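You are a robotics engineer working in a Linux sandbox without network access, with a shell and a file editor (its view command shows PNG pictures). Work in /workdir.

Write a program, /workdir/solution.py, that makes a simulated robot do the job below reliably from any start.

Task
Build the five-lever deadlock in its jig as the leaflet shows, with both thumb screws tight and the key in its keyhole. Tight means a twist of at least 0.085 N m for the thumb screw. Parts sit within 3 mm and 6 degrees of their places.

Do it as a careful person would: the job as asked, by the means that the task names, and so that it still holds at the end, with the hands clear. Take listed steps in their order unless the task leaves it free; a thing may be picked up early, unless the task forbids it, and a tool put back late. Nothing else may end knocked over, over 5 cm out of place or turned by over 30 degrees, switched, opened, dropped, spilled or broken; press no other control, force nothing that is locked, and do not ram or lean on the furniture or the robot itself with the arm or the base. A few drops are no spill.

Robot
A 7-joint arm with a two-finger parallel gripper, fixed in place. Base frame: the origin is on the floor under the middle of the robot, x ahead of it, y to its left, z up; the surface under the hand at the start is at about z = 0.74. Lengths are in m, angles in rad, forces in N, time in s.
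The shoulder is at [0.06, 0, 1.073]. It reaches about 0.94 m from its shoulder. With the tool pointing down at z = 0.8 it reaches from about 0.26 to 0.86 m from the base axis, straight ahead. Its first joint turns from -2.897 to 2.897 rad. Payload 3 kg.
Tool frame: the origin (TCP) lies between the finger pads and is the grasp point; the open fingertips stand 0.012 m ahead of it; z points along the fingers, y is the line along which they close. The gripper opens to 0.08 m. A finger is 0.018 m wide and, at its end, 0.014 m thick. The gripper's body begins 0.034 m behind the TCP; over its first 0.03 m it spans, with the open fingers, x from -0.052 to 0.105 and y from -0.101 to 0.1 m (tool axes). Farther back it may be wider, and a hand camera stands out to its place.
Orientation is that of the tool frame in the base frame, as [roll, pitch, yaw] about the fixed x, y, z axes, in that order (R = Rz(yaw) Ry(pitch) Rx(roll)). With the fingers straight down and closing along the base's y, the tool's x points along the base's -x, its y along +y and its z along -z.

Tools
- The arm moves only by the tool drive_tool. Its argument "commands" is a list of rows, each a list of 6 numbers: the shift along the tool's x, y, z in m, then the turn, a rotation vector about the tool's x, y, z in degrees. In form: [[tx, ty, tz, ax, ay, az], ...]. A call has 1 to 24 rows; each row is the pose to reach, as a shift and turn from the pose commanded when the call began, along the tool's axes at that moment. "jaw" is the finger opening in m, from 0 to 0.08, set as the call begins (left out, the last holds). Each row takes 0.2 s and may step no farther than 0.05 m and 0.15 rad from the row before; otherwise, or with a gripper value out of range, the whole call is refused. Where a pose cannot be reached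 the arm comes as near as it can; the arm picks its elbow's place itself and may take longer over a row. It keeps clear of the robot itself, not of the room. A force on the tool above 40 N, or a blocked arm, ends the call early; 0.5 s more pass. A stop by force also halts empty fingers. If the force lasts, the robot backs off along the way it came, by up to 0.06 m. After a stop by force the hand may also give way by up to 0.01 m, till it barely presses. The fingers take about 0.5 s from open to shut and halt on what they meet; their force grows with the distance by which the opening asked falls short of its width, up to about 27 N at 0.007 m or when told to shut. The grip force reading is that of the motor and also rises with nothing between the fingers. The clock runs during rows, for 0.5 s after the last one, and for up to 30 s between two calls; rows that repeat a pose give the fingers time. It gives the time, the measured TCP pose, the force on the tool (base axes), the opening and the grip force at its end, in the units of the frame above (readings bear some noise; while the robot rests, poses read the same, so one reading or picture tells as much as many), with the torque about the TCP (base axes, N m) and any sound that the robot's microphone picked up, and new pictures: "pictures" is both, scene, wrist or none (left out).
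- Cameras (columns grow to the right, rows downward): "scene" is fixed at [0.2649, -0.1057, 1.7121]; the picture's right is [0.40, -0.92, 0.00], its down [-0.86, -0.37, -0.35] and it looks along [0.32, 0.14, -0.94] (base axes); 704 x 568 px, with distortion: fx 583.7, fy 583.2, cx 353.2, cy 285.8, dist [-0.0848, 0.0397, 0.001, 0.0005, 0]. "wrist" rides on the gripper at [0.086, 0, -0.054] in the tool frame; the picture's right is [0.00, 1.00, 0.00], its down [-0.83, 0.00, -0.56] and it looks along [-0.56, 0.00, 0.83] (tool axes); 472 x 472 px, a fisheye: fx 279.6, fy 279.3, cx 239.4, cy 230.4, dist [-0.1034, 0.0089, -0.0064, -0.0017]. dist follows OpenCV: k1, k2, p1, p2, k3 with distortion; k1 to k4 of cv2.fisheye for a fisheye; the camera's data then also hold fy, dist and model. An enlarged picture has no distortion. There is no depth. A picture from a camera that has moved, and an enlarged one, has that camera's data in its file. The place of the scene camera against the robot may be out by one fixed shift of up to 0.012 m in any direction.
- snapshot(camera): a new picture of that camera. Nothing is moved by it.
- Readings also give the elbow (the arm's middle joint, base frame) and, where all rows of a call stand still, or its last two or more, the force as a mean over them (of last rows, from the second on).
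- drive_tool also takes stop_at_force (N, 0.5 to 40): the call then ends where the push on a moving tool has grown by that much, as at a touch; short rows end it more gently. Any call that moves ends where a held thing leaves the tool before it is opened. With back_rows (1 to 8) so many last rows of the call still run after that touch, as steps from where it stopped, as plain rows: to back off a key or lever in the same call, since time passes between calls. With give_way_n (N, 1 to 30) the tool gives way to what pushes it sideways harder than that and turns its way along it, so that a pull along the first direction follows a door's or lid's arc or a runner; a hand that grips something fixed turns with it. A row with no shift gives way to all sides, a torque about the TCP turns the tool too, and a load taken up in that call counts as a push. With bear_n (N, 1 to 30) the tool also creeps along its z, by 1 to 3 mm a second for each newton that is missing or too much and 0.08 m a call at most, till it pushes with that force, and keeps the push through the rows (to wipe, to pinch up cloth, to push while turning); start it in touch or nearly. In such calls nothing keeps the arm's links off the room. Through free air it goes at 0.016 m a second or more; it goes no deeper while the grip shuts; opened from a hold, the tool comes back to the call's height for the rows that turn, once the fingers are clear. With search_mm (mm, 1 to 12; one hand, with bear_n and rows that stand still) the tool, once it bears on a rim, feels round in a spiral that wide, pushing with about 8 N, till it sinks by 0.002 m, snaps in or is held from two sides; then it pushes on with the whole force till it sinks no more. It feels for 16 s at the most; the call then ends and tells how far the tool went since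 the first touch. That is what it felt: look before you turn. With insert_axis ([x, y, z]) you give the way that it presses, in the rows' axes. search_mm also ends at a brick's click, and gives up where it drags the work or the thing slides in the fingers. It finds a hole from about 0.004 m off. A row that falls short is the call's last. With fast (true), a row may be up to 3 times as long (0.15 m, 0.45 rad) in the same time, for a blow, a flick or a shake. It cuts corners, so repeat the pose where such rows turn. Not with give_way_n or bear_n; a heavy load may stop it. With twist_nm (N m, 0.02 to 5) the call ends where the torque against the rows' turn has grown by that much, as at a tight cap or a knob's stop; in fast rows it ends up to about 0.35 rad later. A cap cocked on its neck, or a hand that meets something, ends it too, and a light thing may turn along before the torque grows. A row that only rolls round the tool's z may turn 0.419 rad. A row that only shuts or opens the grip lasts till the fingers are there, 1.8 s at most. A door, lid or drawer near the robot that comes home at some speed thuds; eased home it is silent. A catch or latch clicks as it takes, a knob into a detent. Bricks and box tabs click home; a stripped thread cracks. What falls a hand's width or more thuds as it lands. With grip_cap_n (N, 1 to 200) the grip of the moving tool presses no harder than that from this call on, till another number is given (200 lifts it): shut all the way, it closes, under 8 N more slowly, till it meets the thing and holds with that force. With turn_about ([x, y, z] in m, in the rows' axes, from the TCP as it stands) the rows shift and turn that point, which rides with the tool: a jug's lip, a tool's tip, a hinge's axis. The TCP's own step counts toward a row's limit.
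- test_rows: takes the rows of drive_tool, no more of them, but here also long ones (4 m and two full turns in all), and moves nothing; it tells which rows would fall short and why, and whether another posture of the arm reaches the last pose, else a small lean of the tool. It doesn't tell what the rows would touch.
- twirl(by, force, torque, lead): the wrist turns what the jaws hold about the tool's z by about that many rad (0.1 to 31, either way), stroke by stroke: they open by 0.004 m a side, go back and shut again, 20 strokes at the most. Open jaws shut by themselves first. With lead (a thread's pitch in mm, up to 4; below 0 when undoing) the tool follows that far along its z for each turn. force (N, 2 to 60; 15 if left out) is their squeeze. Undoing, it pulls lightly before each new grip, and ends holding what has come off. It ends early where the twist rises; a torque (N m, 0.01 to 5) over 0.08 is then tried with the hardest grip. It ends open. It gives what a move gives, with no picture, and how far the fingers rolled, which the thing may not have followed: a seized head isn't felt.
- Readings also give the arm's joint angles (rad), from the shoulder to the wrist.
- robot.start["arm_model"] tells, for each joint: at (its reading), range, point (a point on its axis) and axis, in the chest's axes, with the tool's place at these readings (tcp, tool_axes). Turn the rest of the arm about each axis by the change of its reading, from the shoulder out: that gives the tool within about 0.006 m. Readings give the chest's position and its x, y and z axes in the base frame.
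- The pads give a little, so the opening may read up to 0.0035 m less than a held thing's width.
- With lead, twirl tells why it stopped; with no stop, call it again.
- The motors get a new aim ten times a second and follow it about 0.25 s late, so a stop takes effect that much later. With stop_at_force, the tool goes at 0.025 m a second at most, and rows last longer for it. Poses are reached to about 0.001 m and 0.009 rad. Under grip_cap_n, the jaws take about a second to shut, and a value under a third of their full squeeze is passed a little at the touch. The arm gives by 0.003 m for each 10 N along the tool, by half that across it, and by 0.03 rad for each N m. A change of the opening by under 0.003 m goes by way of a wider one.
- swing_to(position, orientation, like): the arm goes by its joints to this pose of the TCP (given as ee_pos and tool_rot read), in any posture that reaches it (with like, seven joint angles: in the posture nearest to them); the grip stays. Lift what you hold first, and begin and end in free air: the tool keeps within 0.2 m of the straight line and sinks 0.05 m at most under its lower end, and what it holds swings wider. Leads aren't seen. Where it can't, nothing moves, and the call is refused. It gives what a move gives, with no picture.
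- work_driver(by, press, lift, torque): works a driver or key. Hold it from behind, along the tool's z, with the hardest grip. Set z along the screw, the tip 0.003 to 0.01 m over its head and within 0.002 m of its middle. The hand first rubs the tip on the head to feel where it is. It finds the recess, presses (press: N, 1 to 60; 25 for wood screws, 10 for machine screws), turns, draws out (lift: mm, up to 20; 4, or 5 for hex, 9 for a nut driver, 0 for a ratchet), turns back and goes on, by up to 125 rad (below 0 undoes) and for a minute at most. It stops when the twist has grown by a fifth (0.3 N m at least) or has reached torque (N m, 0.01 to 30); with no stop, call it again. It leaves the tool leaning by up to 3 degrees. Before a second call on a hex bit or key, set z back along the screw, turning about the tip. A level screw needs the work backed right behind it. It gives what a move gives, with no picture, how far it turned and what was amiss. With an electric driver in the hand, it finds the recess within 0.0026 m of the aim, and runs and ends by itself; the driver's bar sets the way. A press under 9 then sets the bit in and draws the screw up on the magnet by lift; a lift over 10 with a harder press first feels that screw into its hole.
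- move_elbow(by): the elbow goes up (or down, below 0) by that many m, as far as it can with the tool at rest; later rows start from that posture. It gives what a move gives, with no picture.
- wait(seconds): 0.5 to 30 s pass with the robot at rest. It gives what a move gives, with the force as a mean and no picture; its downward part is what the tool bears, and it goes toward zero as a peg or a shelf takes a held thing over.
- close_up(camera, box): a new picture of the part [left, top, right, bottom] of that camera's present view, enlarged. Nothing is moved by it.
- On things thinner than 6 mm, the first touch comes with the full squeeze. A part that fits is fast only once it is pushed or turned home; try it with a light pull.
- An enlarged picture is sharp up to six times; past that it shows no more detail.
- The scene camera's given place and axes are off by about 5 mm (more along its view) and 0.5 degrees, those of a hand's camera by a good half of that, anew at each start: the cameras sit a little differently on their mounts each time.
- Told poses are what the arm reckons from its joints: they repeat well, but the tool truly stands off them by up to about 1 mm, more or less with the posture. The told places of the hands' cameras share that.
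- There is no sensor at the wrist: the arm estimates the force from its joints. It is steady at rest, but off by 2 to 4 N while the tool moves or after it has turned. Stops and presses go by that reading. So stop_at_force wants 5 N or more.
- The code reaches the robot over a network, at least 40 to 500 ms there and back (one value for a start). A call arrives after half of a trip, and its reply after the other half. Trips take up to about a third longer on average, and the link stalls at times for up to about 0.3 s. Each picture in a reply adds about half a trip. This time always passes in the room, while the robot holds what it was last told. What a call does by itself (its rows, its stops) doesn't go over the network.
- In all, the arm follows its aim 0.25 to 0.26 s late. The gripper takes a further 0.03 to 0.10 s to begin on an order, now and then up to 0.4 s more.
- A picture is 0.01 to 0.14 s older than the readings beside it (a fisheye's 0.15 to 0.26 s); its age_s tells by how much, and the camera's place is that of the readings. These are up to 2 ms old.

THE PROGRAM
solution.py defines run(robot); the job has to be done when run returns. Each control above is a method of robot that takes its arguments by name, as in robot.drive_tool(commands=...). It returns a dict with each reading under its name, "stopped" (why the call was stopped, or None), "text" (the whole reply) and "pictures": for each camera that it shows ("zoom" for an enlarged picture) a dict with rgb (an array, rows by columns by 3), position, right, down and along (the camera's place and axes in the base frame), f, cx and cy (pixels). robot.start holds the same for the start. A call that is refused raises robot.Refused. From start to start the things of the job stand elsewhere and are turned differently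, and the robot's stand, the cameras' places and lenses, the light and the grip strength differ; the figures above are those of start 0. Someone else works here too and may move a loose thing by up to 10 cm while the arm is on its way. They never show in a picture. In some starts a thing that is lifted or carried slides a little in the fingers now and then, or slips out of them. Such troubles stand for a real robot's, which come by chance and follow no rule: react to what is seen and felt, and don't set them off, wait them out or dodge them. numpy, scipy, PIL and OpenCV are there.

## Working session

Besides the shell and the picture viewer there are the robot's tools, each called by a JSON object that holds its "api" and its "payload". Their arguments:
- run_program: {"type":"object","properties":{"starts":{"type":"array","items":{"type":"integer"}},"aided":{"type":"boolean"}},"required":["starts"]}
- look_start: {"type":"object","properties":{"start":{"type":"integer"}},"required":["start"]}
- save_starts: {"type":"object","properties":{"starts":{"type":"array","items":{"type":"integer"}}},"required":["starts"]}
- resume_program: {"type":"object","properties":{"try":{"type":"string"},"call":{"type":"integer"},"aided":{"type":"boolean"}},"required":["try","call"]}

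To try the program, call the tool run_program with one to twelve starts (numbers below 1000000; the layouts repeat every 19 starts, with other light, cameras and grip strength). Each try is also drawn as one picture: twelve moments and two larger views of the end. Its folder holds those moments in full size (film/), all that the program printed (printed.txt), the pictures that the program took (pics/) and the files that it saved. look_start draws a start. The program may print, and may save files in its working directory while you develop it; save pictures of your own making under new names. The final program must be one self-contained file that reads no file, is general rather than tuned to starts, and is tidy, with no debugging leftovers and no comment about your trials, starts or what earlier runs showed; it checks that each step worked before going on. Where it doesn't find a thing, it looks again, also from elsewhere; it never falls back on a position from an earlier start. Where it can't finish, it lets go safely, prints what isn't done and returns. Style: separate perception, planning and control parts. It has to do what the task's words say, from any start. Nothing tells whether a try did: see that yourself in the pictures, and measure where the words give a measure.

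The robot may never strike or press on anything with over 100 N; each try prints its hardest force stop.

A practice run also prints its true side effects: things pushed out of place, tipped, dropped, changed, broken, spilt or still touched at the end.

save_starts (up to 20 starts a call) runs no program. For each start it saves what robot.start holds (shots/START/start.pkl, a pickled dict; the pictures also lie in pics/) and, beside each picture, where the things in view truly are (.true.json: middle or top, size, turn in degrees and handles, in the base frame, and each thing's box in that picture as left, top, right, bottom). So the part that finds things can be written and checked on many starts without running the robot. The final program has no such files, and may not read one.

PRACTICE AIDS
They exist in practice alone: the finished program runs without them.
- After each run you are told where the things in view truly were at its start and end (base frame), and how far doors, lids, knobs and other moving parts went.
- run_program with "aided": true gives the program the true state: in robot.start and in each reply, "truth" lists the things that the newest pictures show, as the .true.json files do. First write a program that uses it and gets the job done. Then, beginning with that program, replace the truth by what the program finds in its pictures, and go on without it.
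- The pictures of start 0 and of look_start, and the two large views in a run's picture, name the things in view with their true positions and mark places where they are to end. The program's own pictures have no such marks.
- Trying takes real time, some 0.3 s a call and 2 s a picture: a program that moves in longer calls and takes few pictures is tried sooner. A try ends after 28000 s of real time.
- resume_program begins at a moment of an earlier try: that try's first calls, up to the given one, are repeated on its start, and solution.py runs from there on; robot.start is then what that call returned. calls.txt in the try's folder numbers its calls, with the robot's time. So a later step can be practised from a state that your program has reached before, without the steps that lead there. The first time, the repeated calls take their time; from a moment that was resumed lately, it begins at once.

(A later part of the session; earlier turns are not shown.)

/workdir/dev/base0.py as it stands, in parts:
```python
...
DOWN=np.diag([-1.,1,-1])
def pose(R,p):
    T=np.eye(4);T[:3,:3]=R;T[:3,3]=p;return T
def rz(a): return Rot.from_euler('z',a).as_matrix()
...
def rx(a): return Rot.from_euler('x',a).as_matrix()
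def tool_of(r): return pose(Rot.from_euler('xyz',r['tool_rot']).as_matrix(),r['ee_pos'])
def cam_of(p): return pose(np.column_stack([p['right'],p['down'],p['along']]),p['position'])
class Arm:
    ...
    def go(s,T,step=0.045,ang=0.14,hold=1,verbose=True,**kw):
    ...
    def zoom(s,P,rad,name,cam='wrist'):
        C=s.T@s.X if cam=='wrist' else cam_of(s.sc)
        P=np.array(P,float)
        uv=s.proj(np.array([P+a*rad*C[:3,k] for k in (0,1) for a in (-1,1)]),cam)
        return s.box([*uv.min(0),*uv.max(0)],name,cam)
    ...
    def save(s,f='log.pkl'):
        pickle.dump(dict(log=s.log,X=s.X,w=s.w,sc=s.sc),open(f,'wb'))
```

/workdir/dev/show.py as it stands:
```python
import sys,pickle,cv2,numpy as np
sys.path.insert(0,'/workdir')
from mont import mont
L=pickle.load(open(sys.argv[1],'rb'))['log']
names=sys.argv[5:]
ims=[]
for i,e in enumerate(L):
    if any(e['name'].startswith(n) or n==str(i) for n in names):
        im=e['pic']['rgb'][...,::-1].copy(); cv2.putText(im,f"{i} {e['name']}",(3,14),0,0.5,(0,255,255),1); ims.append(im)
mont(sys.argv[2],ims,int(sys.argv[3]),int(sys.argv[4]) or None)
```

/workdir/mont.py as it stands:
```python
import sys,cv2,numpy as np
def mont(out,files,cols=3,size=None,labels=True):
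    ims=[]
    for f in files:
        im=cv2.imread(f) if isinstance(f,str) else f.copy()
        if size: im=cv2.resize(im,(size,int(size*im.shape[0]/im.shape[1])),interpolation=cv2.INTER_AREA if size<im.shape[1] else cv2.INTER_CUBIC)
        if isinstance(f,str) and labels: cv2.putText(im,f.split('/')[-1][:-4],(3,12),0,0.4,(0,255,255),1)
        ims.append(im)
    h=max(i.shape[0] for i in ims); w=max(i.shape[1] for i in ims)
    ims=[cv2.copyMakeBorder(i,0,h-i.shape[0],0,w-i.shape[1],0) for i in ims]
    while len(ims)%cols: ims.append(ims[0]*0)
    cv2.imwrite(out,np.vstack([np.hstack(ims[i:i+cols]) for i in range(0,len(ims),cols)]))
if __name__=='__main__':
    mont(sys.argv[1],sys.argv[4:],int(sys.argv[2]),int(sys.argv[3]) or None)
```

View /workdir/pics/a.png

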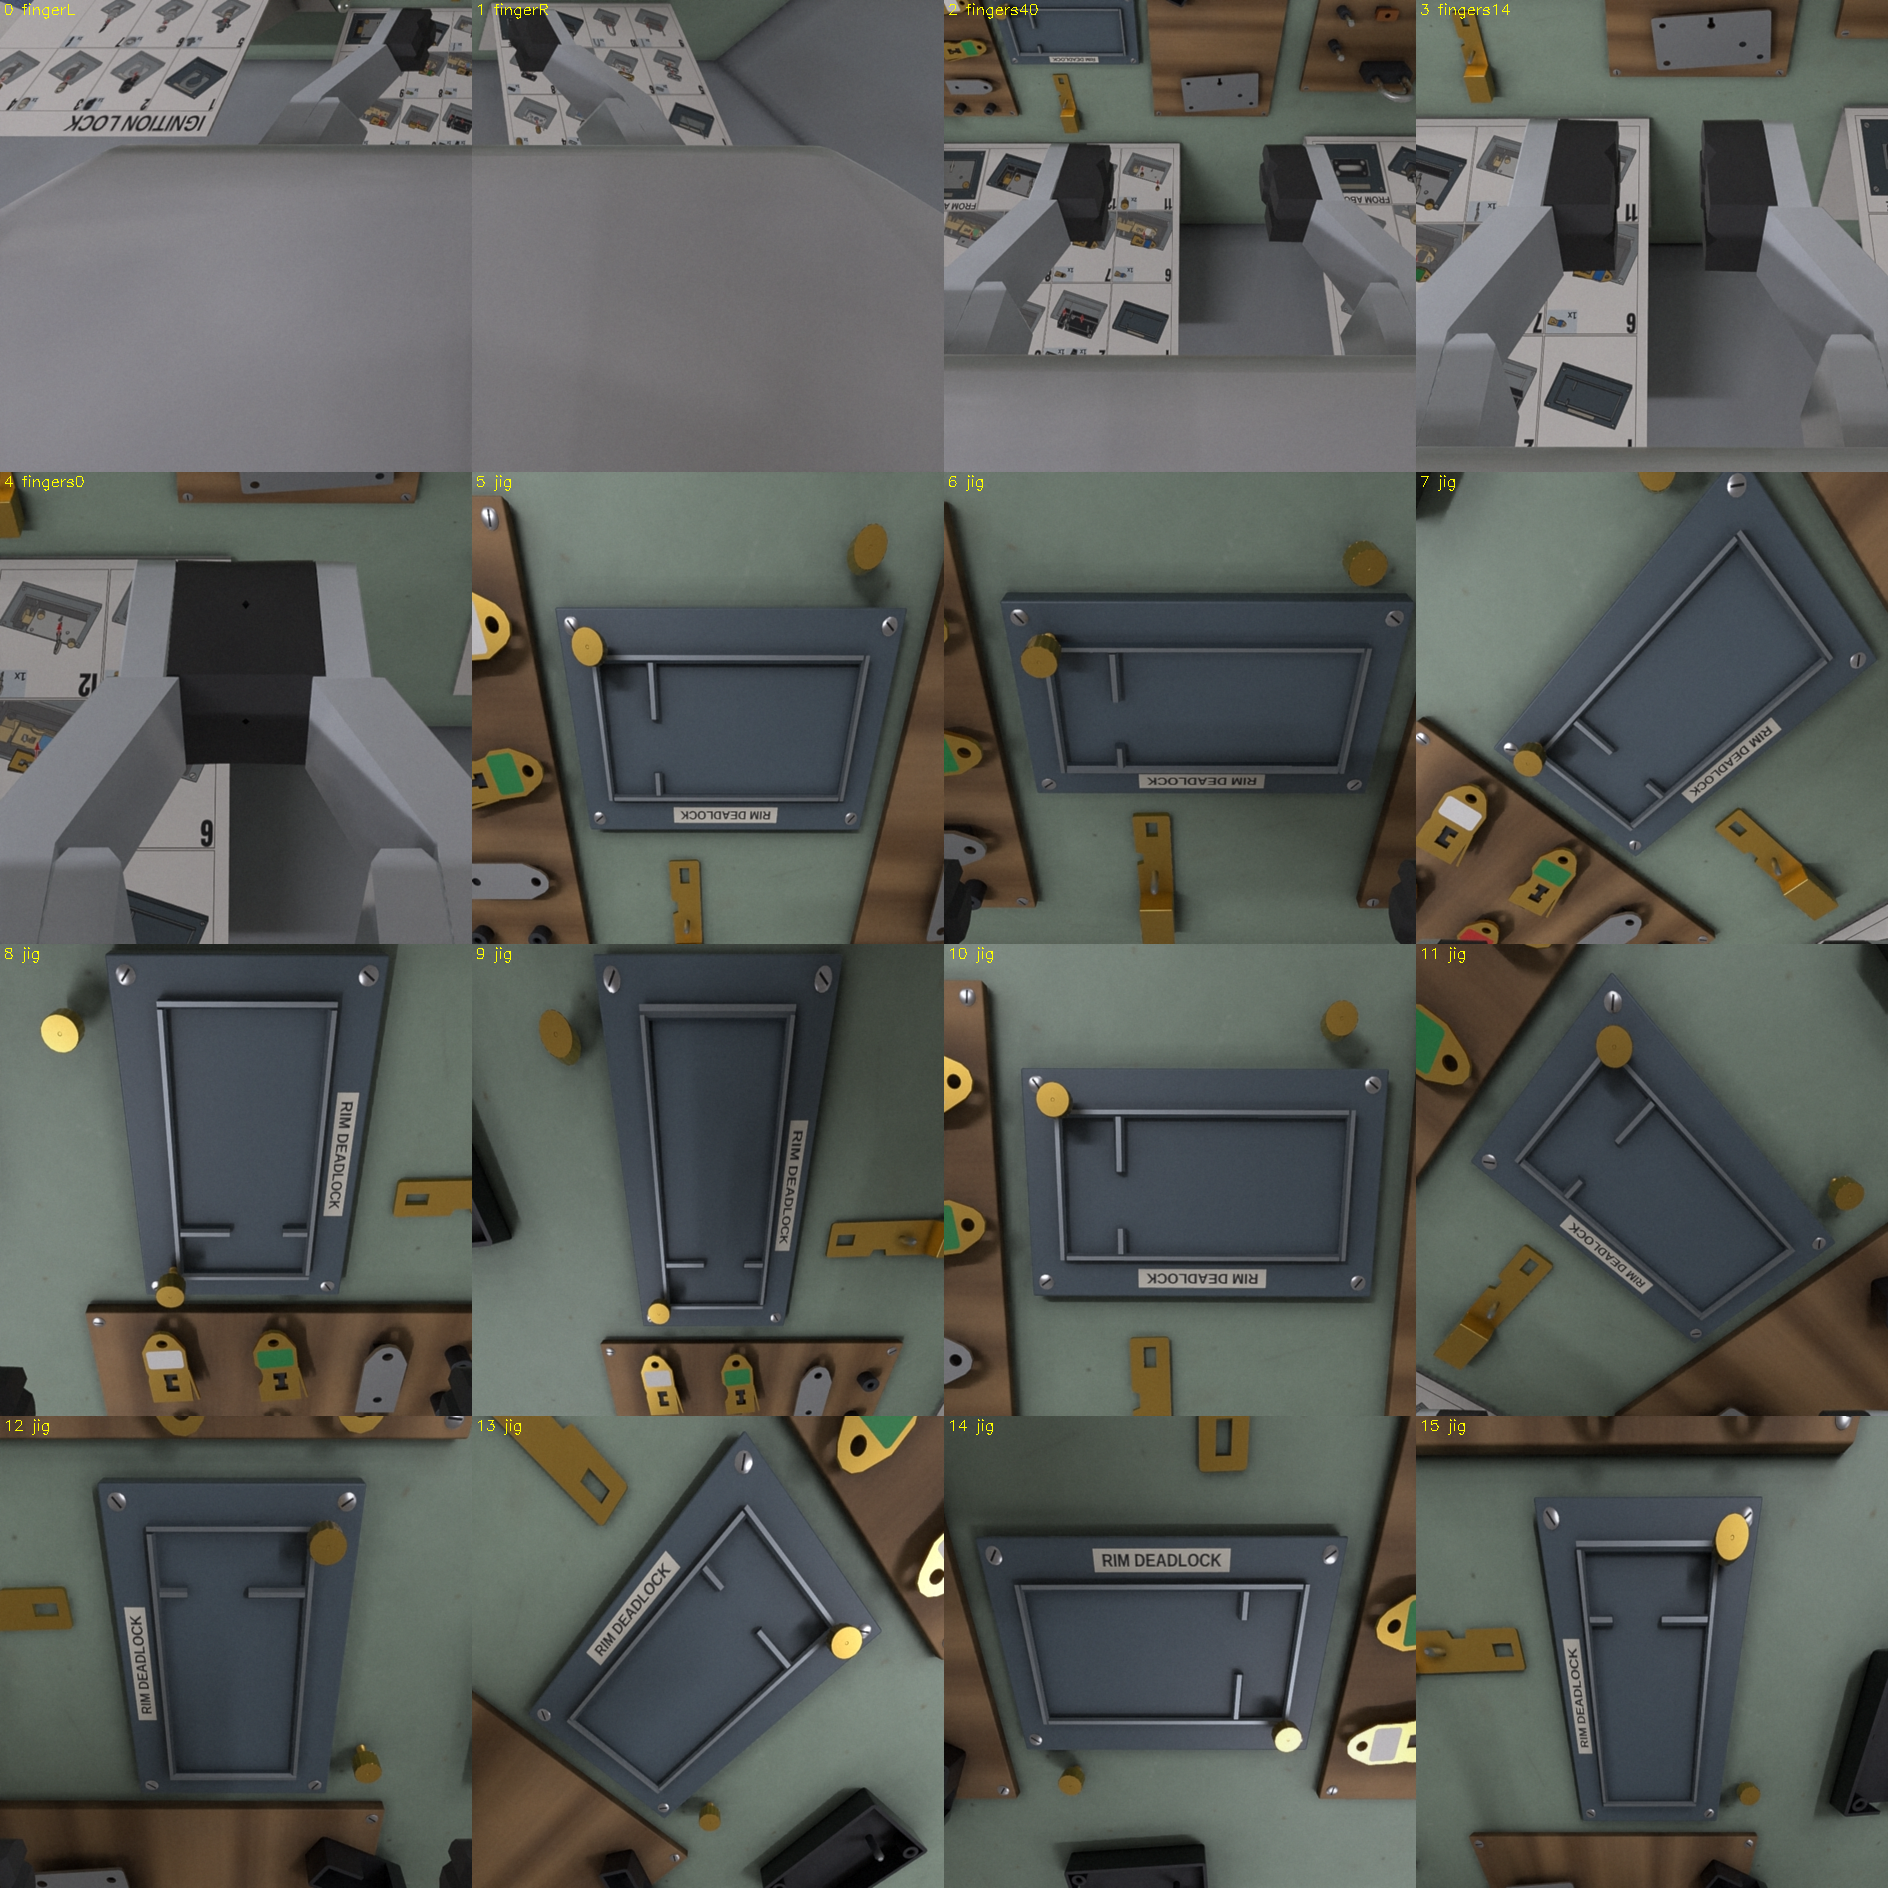

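View /workdir/pics/b.png

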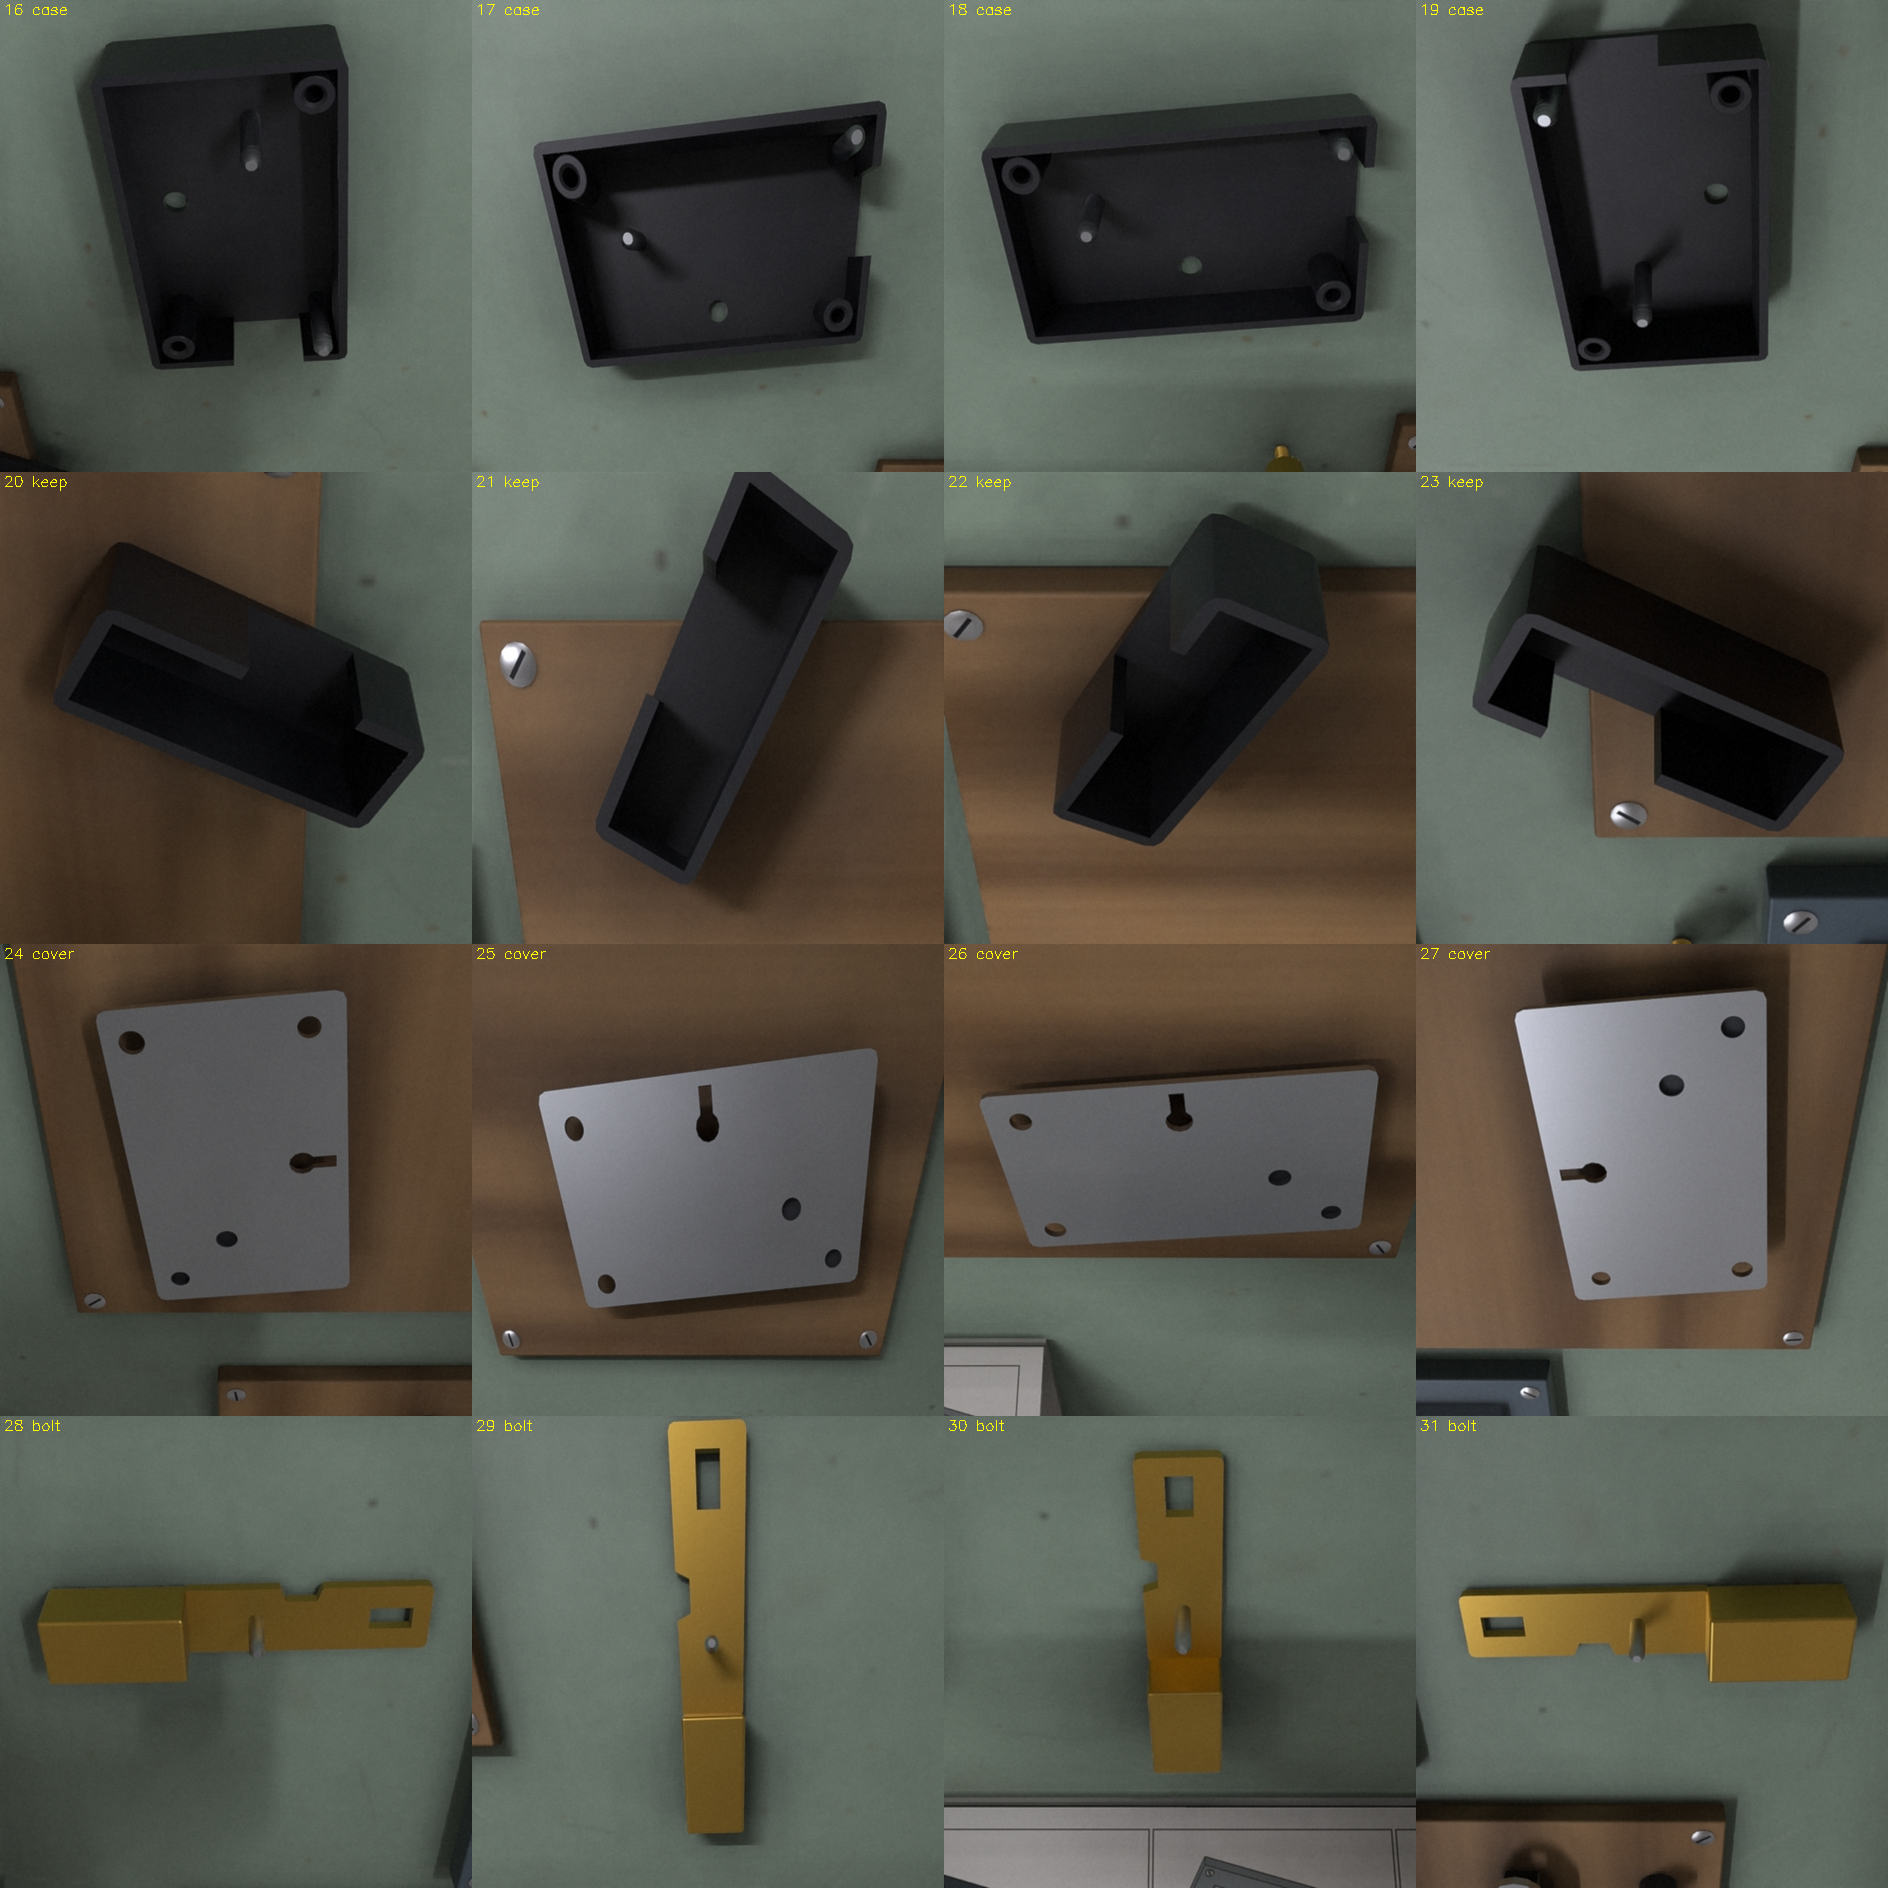

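View /workdir/runs/003_start0/film.png

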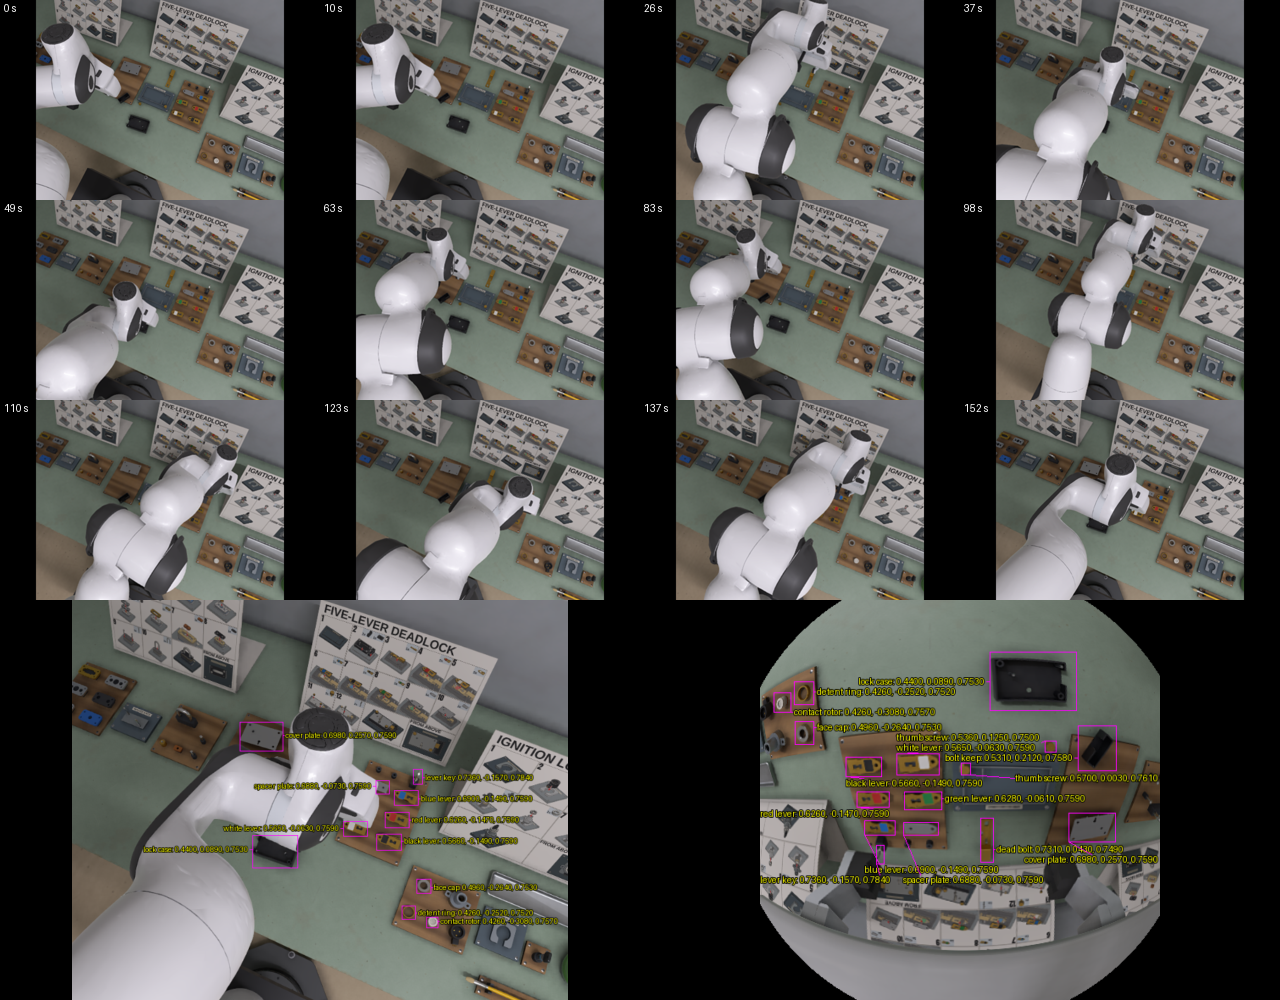

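```bash
cd /workdir && python3 dev/show.py runs/003_start0/log.pkl pics/a.png 4 0 32 33 34 35 36 37 38 47 key 40 49 46 55
```

```text
(no output)
```

View /workdir/pics/a.png

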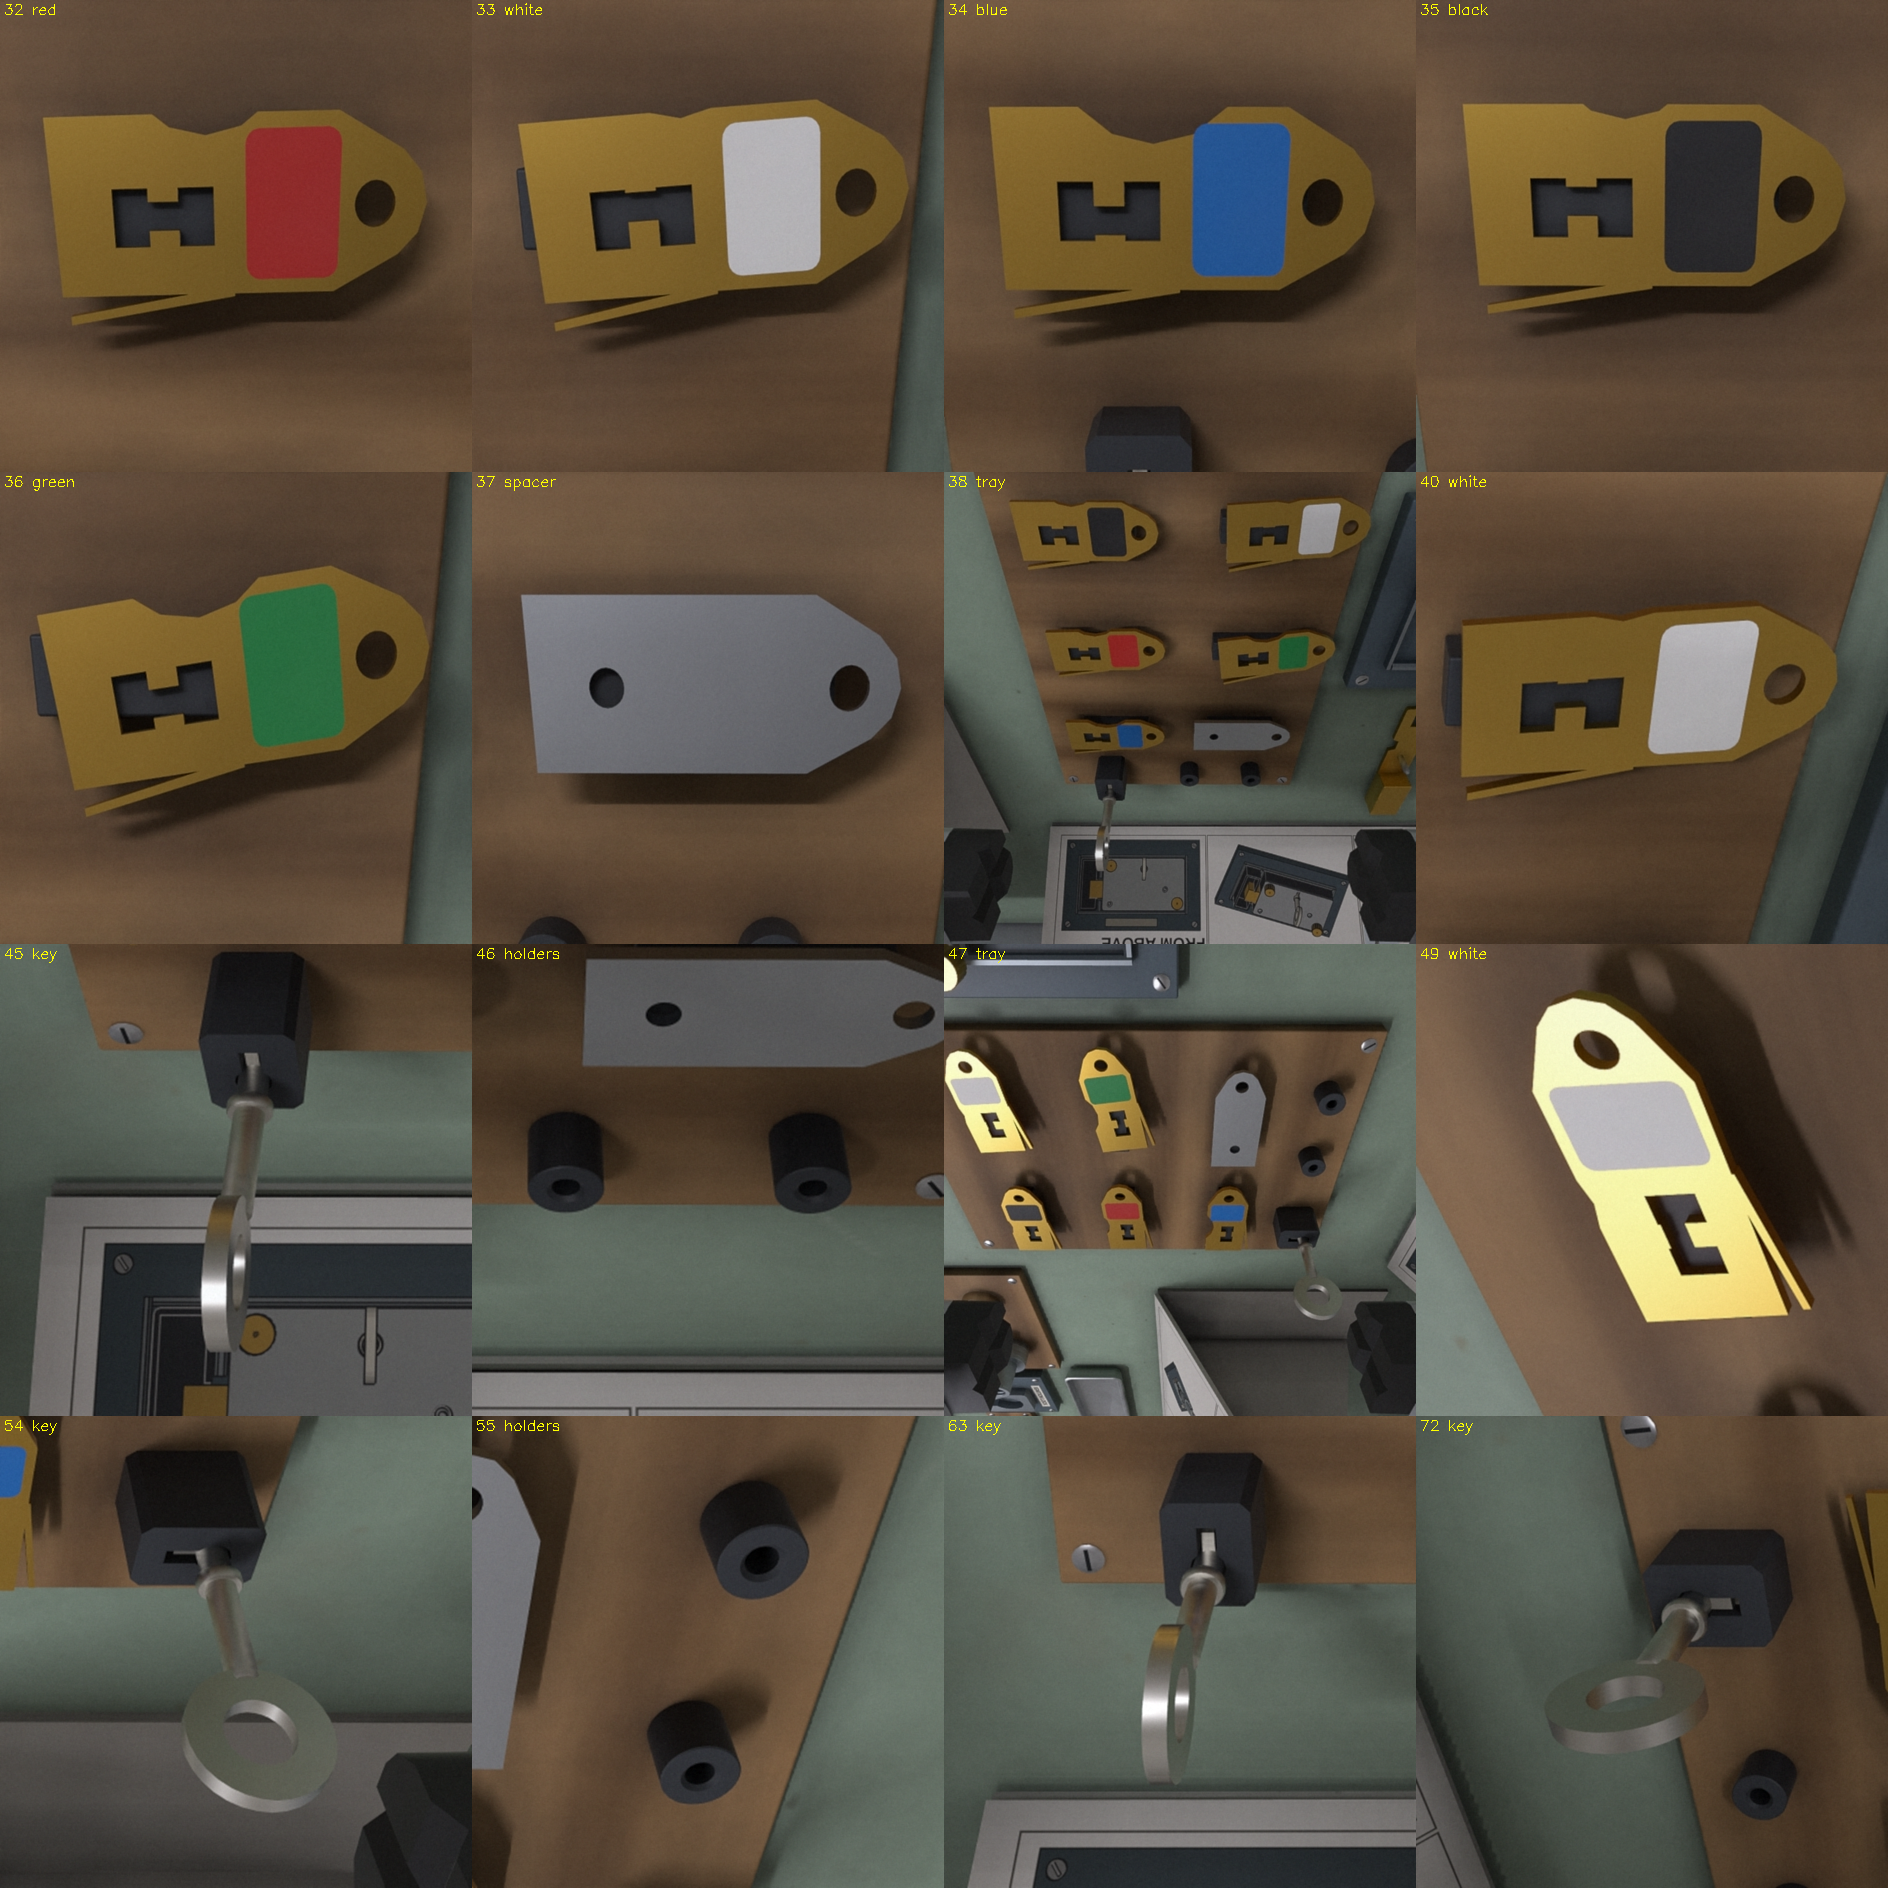

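```bash
cd /workdir && cat > dev/cal0.py <<'EOF'
import pickle,cv2,numpy as np
from scipy.optimize import least_squares
from base0 import *
D=pickle.load(open('/workdir/runs/003_start0/log.pkl','rb'));L=D['log']
np.set_printoptions(precision=3,suppress=True,linewidth=160)
Xs=np.array([np.linalg.inv(e['T'])@cam_of(e['pic']) for e in L])
print(Xs.mean(0),Xs.std(0)*1e3)
def quad(e):
    im=e['pic']['rgb'].astype(np.float32); g=im.min(2)
    C=cam_of(e['pic']);p=e['pic']
    q=(np.array([0.644,0.058,0.747])-C[:3,3])@C[:3,:3]; u=q[:2]/q[2]*p['f']+[p['cx'],p['cy']]
    m=((im[...,0]>105)&(im[...,0]>=im[...,2]-2)&(im[...,0]>=im[...,1]-2)).astype(np.uint8)
    cs,_=cv2.findContours(m,cv2.RETR_EXTERNAL,cv2.CHAIN_APPROX_NONE)
    c=min([c for c in cs if cv2.contourArea(c)>400],key=lambda c:np.linalg.norm(c[:,0].mean(0)-u))
    c=cv2.approxPolyN(cv2.convexHull(c),4).reshape(4,2).astype(float)
    lines=[]
    for a,b in zip(c,np.roll(c,-1,0)):
        t=(b-a)/np.linalg.norm(b-a);n=np.array([-t[1],t[0]]);s=np.arange(-2,2.01,.25)
        P=a+np.linspace(.2,.8,20)[:,None]*(b-a)
        G=P[:,None]+s[None,:,None]*n
        v=cv2.remap(im[...,0],G[...,0].astype('f4'),G[...,1].astype('f4'),cv2.INTER_CUBIC)
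        d=np.gradient(v,axis=1); d=np.clip(d*np.sign(d.sum()),0,None)**3
        P=P+((d*s).sum(1)/d.sum(1))[:,None]*n
        vx,vy,x,y=cv2.fitLine(P.astype('f4'),cv2.DIST_HUBER,0,.01,.01).ravel()
        lines.append(np.cross([x,y,1.],[x+vx*100.,y+vy*100.,1]))
    c=np.array([np.cross(lines[i-1],lines[i]) for i in range(4)]);c=c[:,:2]/c[:,2:]
    r=np.c_[(c-[p['cx'],p['cy']])/p['f'],np.ones(4)]@C[:3,:3].T
    W=C[:3,3]+r*((0.747-C[2,3])/r[:,2])[:,None]
    o=np.argsort(np.arctan2(*(W-W.mean(0))[:,:2].T))
    return c[o],W[o]
E=[e for i,e in enumerate(L) if e['name']=='jig' and i!=6]
Q=[quad(e) for e in E]
def res(x):
    dX=pose(Rot.from_rotvec(x[:3]).as_matrix(),x[3:6]);W=x[6:].reshape(4,3);out=[]
    for e,(c,_) in zip(E,Q):
        p=e['pic'];C=cam_of(p)@dX;q=(W-C[:3,3])@C[:3,:3]
        out.append(((q[:,:2]/q[:,2:]*p['f']+[p['cx'],p['cy']]-c)*q[:,2:]/p['f']*1e3).ravel())
    return np.concatenate(out)
s=least_squares(res,np.r_[np.zeros(6),Q[0][1].ravel()],x_scale=1e-3)
print(s.x[:6]*1e3,'\n',s.x[6:].reshape(4,3)*1e3,'\n',s.fun.reshape(-1,8))
np.save('/workdir/dev/dX0.npy',pose(Rot.from_rotvec(s.x[:3]).as_matrix(),s.x[3:6]))
for e in L[5:20]: print(e['box'],e['pic']['f'],e['pic']['cx'],e['pic']['cy'])
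EOF
cd dev; python3 cal0.py
```

```text
[[-0.002 -0.827 -0.562  0.086]
 [ 1.    -0.002 -0.001  0.001]
 [-0.001 -0.562  0.827 -0.054]
 [ 0.     0.     0.     1.   ]] [[1.394 0.644 0.955 0.732]
 [0.007 1.238 0.903 0.801]
 [0.631 0.958 0.645 0.216]
 [0.    0.    0.    0.   ]]
[-7.151 -0.44  -4.13   0.433  1.13   1.359] 
 [[643.667  37.592 749.753]
 [643.712  99.746 749.715]
 [652.824  99.753 749.804]
 [652.817  37.6   749.736]] 
 [[ 0.096  0.046  0.264  0.141  0.102  0.176  0.098  0.032]
 [-0.185 -0.048 -0.115  0.064 -0.17   0.044 -0.21  -0.041]
 [ 0.028 -0.053  0.066 -0.042  0.15  -0.093  0.019 -0.072]
 [-0.074 -0.103 -0.05  -0.141 -0.003 -0.13  -0.055 -0.078]
 [-0.103  0.023 -0.028  0.025 -0.206 -0.013 -0.182 -0.049]
 [ 0.032  0.146  0.027  0.076  0.094  0.036  0.094  0.128]
 [ 0.056 -0.008  0.13  -0.08   0.154 -0.011  0.028  0.018]
 [-0.236 -0.129 -0.127 -0.1   -0.162 -0.01  -0.28  -0.082]
 [ 0.201  0.156  0.196  0.189  0.123  0.098  0.235  0.087]
 [ 0.005 -0.006 -0.036 -0.139  0.05  -0.075 -0.026  0.02 ]]
[133, 23, 347, 203] 398.6 234.0 484.8
[135, 125, 344, 334] 549.9 235.7 238.1
[121, 63, 356, 289] 415.9 238.0 355.9
[134, 109, 344, 318] 532.5 236.8 278.6
[111, 11, 368, 233] 287.7 235.6 436.1
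[151, 85, 329, 257] 612.6 234.0 398.3
[121, 63, 357, 290] 413.6 236.7 354.3
[134, 109, 344, 318] 532.5 236.8 278.6
[121, 45, 358, 267] 385.8 235.6 392.9
[122, 46, 357, 267] 391.5 235.5 393.1
[111, 11, 368, 235] 287.7 235.6 434.9
[157, 164, 324, 330] 712.7 232.3 185.5
[139, 11, 337, 165] 411.9 240.0 547.9
[155, 109, 322, 273] 689.9 238.6 352.2
[158, 165, 324, 331] 716.6 230.7 182.2
```

```bash
cd /workdir/dev && cat > t.py <<'EOF'
from base0 import *
D=pickle.load(open('/workdir/runs/003_start0/log.pkl','rb'));L=D['log']
np.set_printoptions(precision=2,suppress=True,linewidth=160)
for e in L[:8]+L[32:50]:
    T=cam_of(e['pic'])@np.linalg.inv(D['X'])
    print(e['name'],e['T'][:3,3]*1e3,T[:3,3]*1e3,Rot.from_matrix(e['T'][:3,:3]@DOWN).as_rotvec()*1e3,Rot.from_matrix(T[:3,:3]@DOWN).as_rotvec()*1e3)
EOF
python3 t.py
cd ..; cat dev/base0.py > solution.py; cat >> solution.py <<'EOF'
def run(robot):
    np.set_printoptions(precision=2,suppress=True,linewidth=160)
    a=Arm(robot)
    def rep(tag,r):
        T=tool_of(r) if 'ee_pos' in r else None
        s=f"{tag} t={r.get('time')} "
        if T is not None: s+=f"told {(T[:3,3]-a.cmd[:3,3])*1e3} {Rot.from_matrix(T[:3,:3]@a.cmd[:3,:3].T).as_rotvec()*1e3} F {r['contact_force']}"
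        if r.get('pictures'):
            T=cam_of(list(r['pictures'].values())[0])@np.linalg.inv(a.X)
            s+=f" cam {(T[:3,3]-a.cmd[:3,3])*1e3} {Rot.from_matrix(T[:3,:3]@a.cmd[:3,:3].T).as_rotvec()*1e3}"
        print(s)
    for p in ([0.5,0,0.9],[0.5,0.0005,0.9],[0.5,0.001,0.9],[0.502,0.001,0.9],[0.502,0.001,0.88],[0.46,-0.08,0.80]):
        rep('go',a.go(pose(DOWN,p),hold=0,verbose=False,pictures='wrist'))
        r=robot.close_up(camera='wrist',box=[100,100,300,300]); rep(' zoom',r)
        rep(' wait',robot.wait(seconds=0.5))
        rep(' snap',robot.snapshot(camera='wrist'))
    print(r.keys())
    a.go(pose(DOWN,[0.46,-0.08,0.757]),jaw=0.03)
    for z in np.arange(0.7535,0.748,-0.0005):
        rep('z%.4f'%z,a.go(pose(DOWN,[0.46,-0.08,z]),hold=2,verbose=False))
    a.go(pose(DOWN,[0.46,-0.08,0.765]))
    r=a.go(pose(DOWN,[0.46,-0.08,0.74]),step=0.002,stop_at_force=5,hold=0);print(r['text'])
    rep(' wait',robot.wait(seconds=0.5))
    rep('up',a.go(pose(DOWN,[0.46,-0.08,0.765]),pictures='wrist'))
    r=a.go(pose(DOWN,[0.46,-0.08,0.74]),step=0.02,stop_at_force=5,hold=0);print(r['text'])
    rep(' wait',robot.wait(seconds=0.5))
    rep('up',a.go(pose(DOWN,[0.46,-0.08,0.765]),pictures='wrist'))
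    a.go(pose(DOWN,[0.46,-0.08,1.0]),jaw=0.08)
    for R in (rx(-1.5)@DOWN,rx(-1.5)@rz(1.57)@DOWN):
        a.go(pose(R,[0.55,-0.15,1.05]))
        a.zoom((a.T@[0,0,-0.07,1])[:3],0.13,'hand','scene')
        a.zoom((a.T@[0,0,-0.02,1])[:3],0.06,'hand','scene')
    a.save()
EOF
```

```text
fingerL [ 436.4  211.8 1086.4] [ 436.51  211.65 1086.42] [-0.41 -0.    0.59] [-0.34 -0.22  0.05]
fingerR [ 436.4  211.8 1086.4] [ 436.41  211.79 1086.41] [-0.41 -0.    0.59] [-0.3  -0.14  0.46]
fingers40 [ 436.5  211.8 1086.4] [ 436.4  211.8 1086.4] [-0.41 -0.    0.59] [-0.33 -0.    0.5 ]
fingers14 [ 436.5  211.8 1086.4] [ 436.4  211.8 1086.4] [-0.41 -0.    0.59] [-0.33 -0.    0.55]
fingers0 [ 436.5  211.8 1086.4] [ 436.4   211.79 1086.4 ] [-0.41 -0.    0.59] [-0.42 -0.    0.47]
jig [667.6  56.2 942.3] [667.48  56.15 942.09] [-0.41  1.    0.59] [-1.13  0.17  0.42]
jig [549.9  57.  900.6] [549.5   56.77 900.51] [-0.41 -2.    0.59] [-0.91 -0.06  0.6 ]
jig [610.5  48.8 900.5] [609.45  48.47 900.38] [   3.4    -1.42 -790.59] [   2.65   -0.88 -788.5 ]
red [ 698.  -149.1  874.2] [ 698.08 -149.14  873.9 ] [ 3.59 -3.   -1.59] [ 2.14 -3.44 -0.18]
white [636.7 -63.9 874.6] [636.71 -64.49 874.54] [ 1.59 -5.   -0.4 ] [ 2.1  -3.89  0.32]
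blue [ 762.  -150.8  874.6] [ 762.08 -150.63  874.59] [ 3.59 -2.   -1.59] [ 2.03 -3.39 -0.05]
black [ 637.5 -149.8  874.2] [ 638.34 -150.03  874.49] [-0.59 -4.    0.41] [-1.3  -0.92  0.86]
green [700.4 -61.4 874.4] [700.13 -61.96 874.56] [-1.59 -0.    0.41] [-1.42 -0.64  0.5 ]
spacer [760.1 -73.9 873.8] [760.23 -74.37 874.36] [0.41 2.   0.41] [-1.2  -0.64  0.3 ]
tray [ 581.5 -111.   901.1] [ 581.72 -110.86  900.97] [  -1.45 -173.      1.45] [  -2.18 -171.94    2.95]
red [ 581.5 -111.   901.1] [ 581.7  -110.86  900.92] [  -1.45 -173.      1.45] [  -2.13 -171.38    2.95]
white [ 581.5 -111.   901.1] [ 581.7  -110.87  900.92] [  -1.45 -173.      1.45] [  -2.1  -171.38    2.91]
blue [ 581.5 -111.   901.1] [ 581.7  -110.87  900.92] [  -1.45 -173.      1.45] [  -2.1  -171.38    2.86]
black [ 581.5 -111.   901.1] [ 581.71 -110.87  900.93] [  -1.45 -173.      1.45] [  -2.1  -171.52    2.86]
green [ 581.5 -111.   901.1] [ 581.7  -110.87  900.92] [  -1.45 -173.      1.45] [  -2.1  -171.38    2.91]
spacer [ 581.5 -111.   901.1] [ 581.7  -110.87  900.92] [  -1.45 -173.      1.45] [  -2.1  -171.38    2.86]
key [ 581.5 -111.   901.1] [ 581.71 -110.87  900.92] [  -1.45 -173.      1.45] [  -2.1  -171.48    2.86]
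holders [ 581.5 -111.   901.1] [ 581.71 -110.87  900.92] [  -1.45 -173.      1.45] [  -2.1  -171.45    2.86]
tray [658.8 -31.5 900.3] [656.95 -31.35 900.42] [ -136.29  -135.39 -1566.37] [ -135.9   -134.82 -1564.19]
red [658.8 -31.5 900.3] [656.89 -31.24 900.51] [ -136.29  -135.39 -1566.37] [ -135.71  -134.88 -1563.8 ]
white [658.8 -31.5 900.3] [656.88 -31.24 900.51] [ -136.29  -135.39 -1566.37] [ -135.74  -134.85 -1563.83]
```

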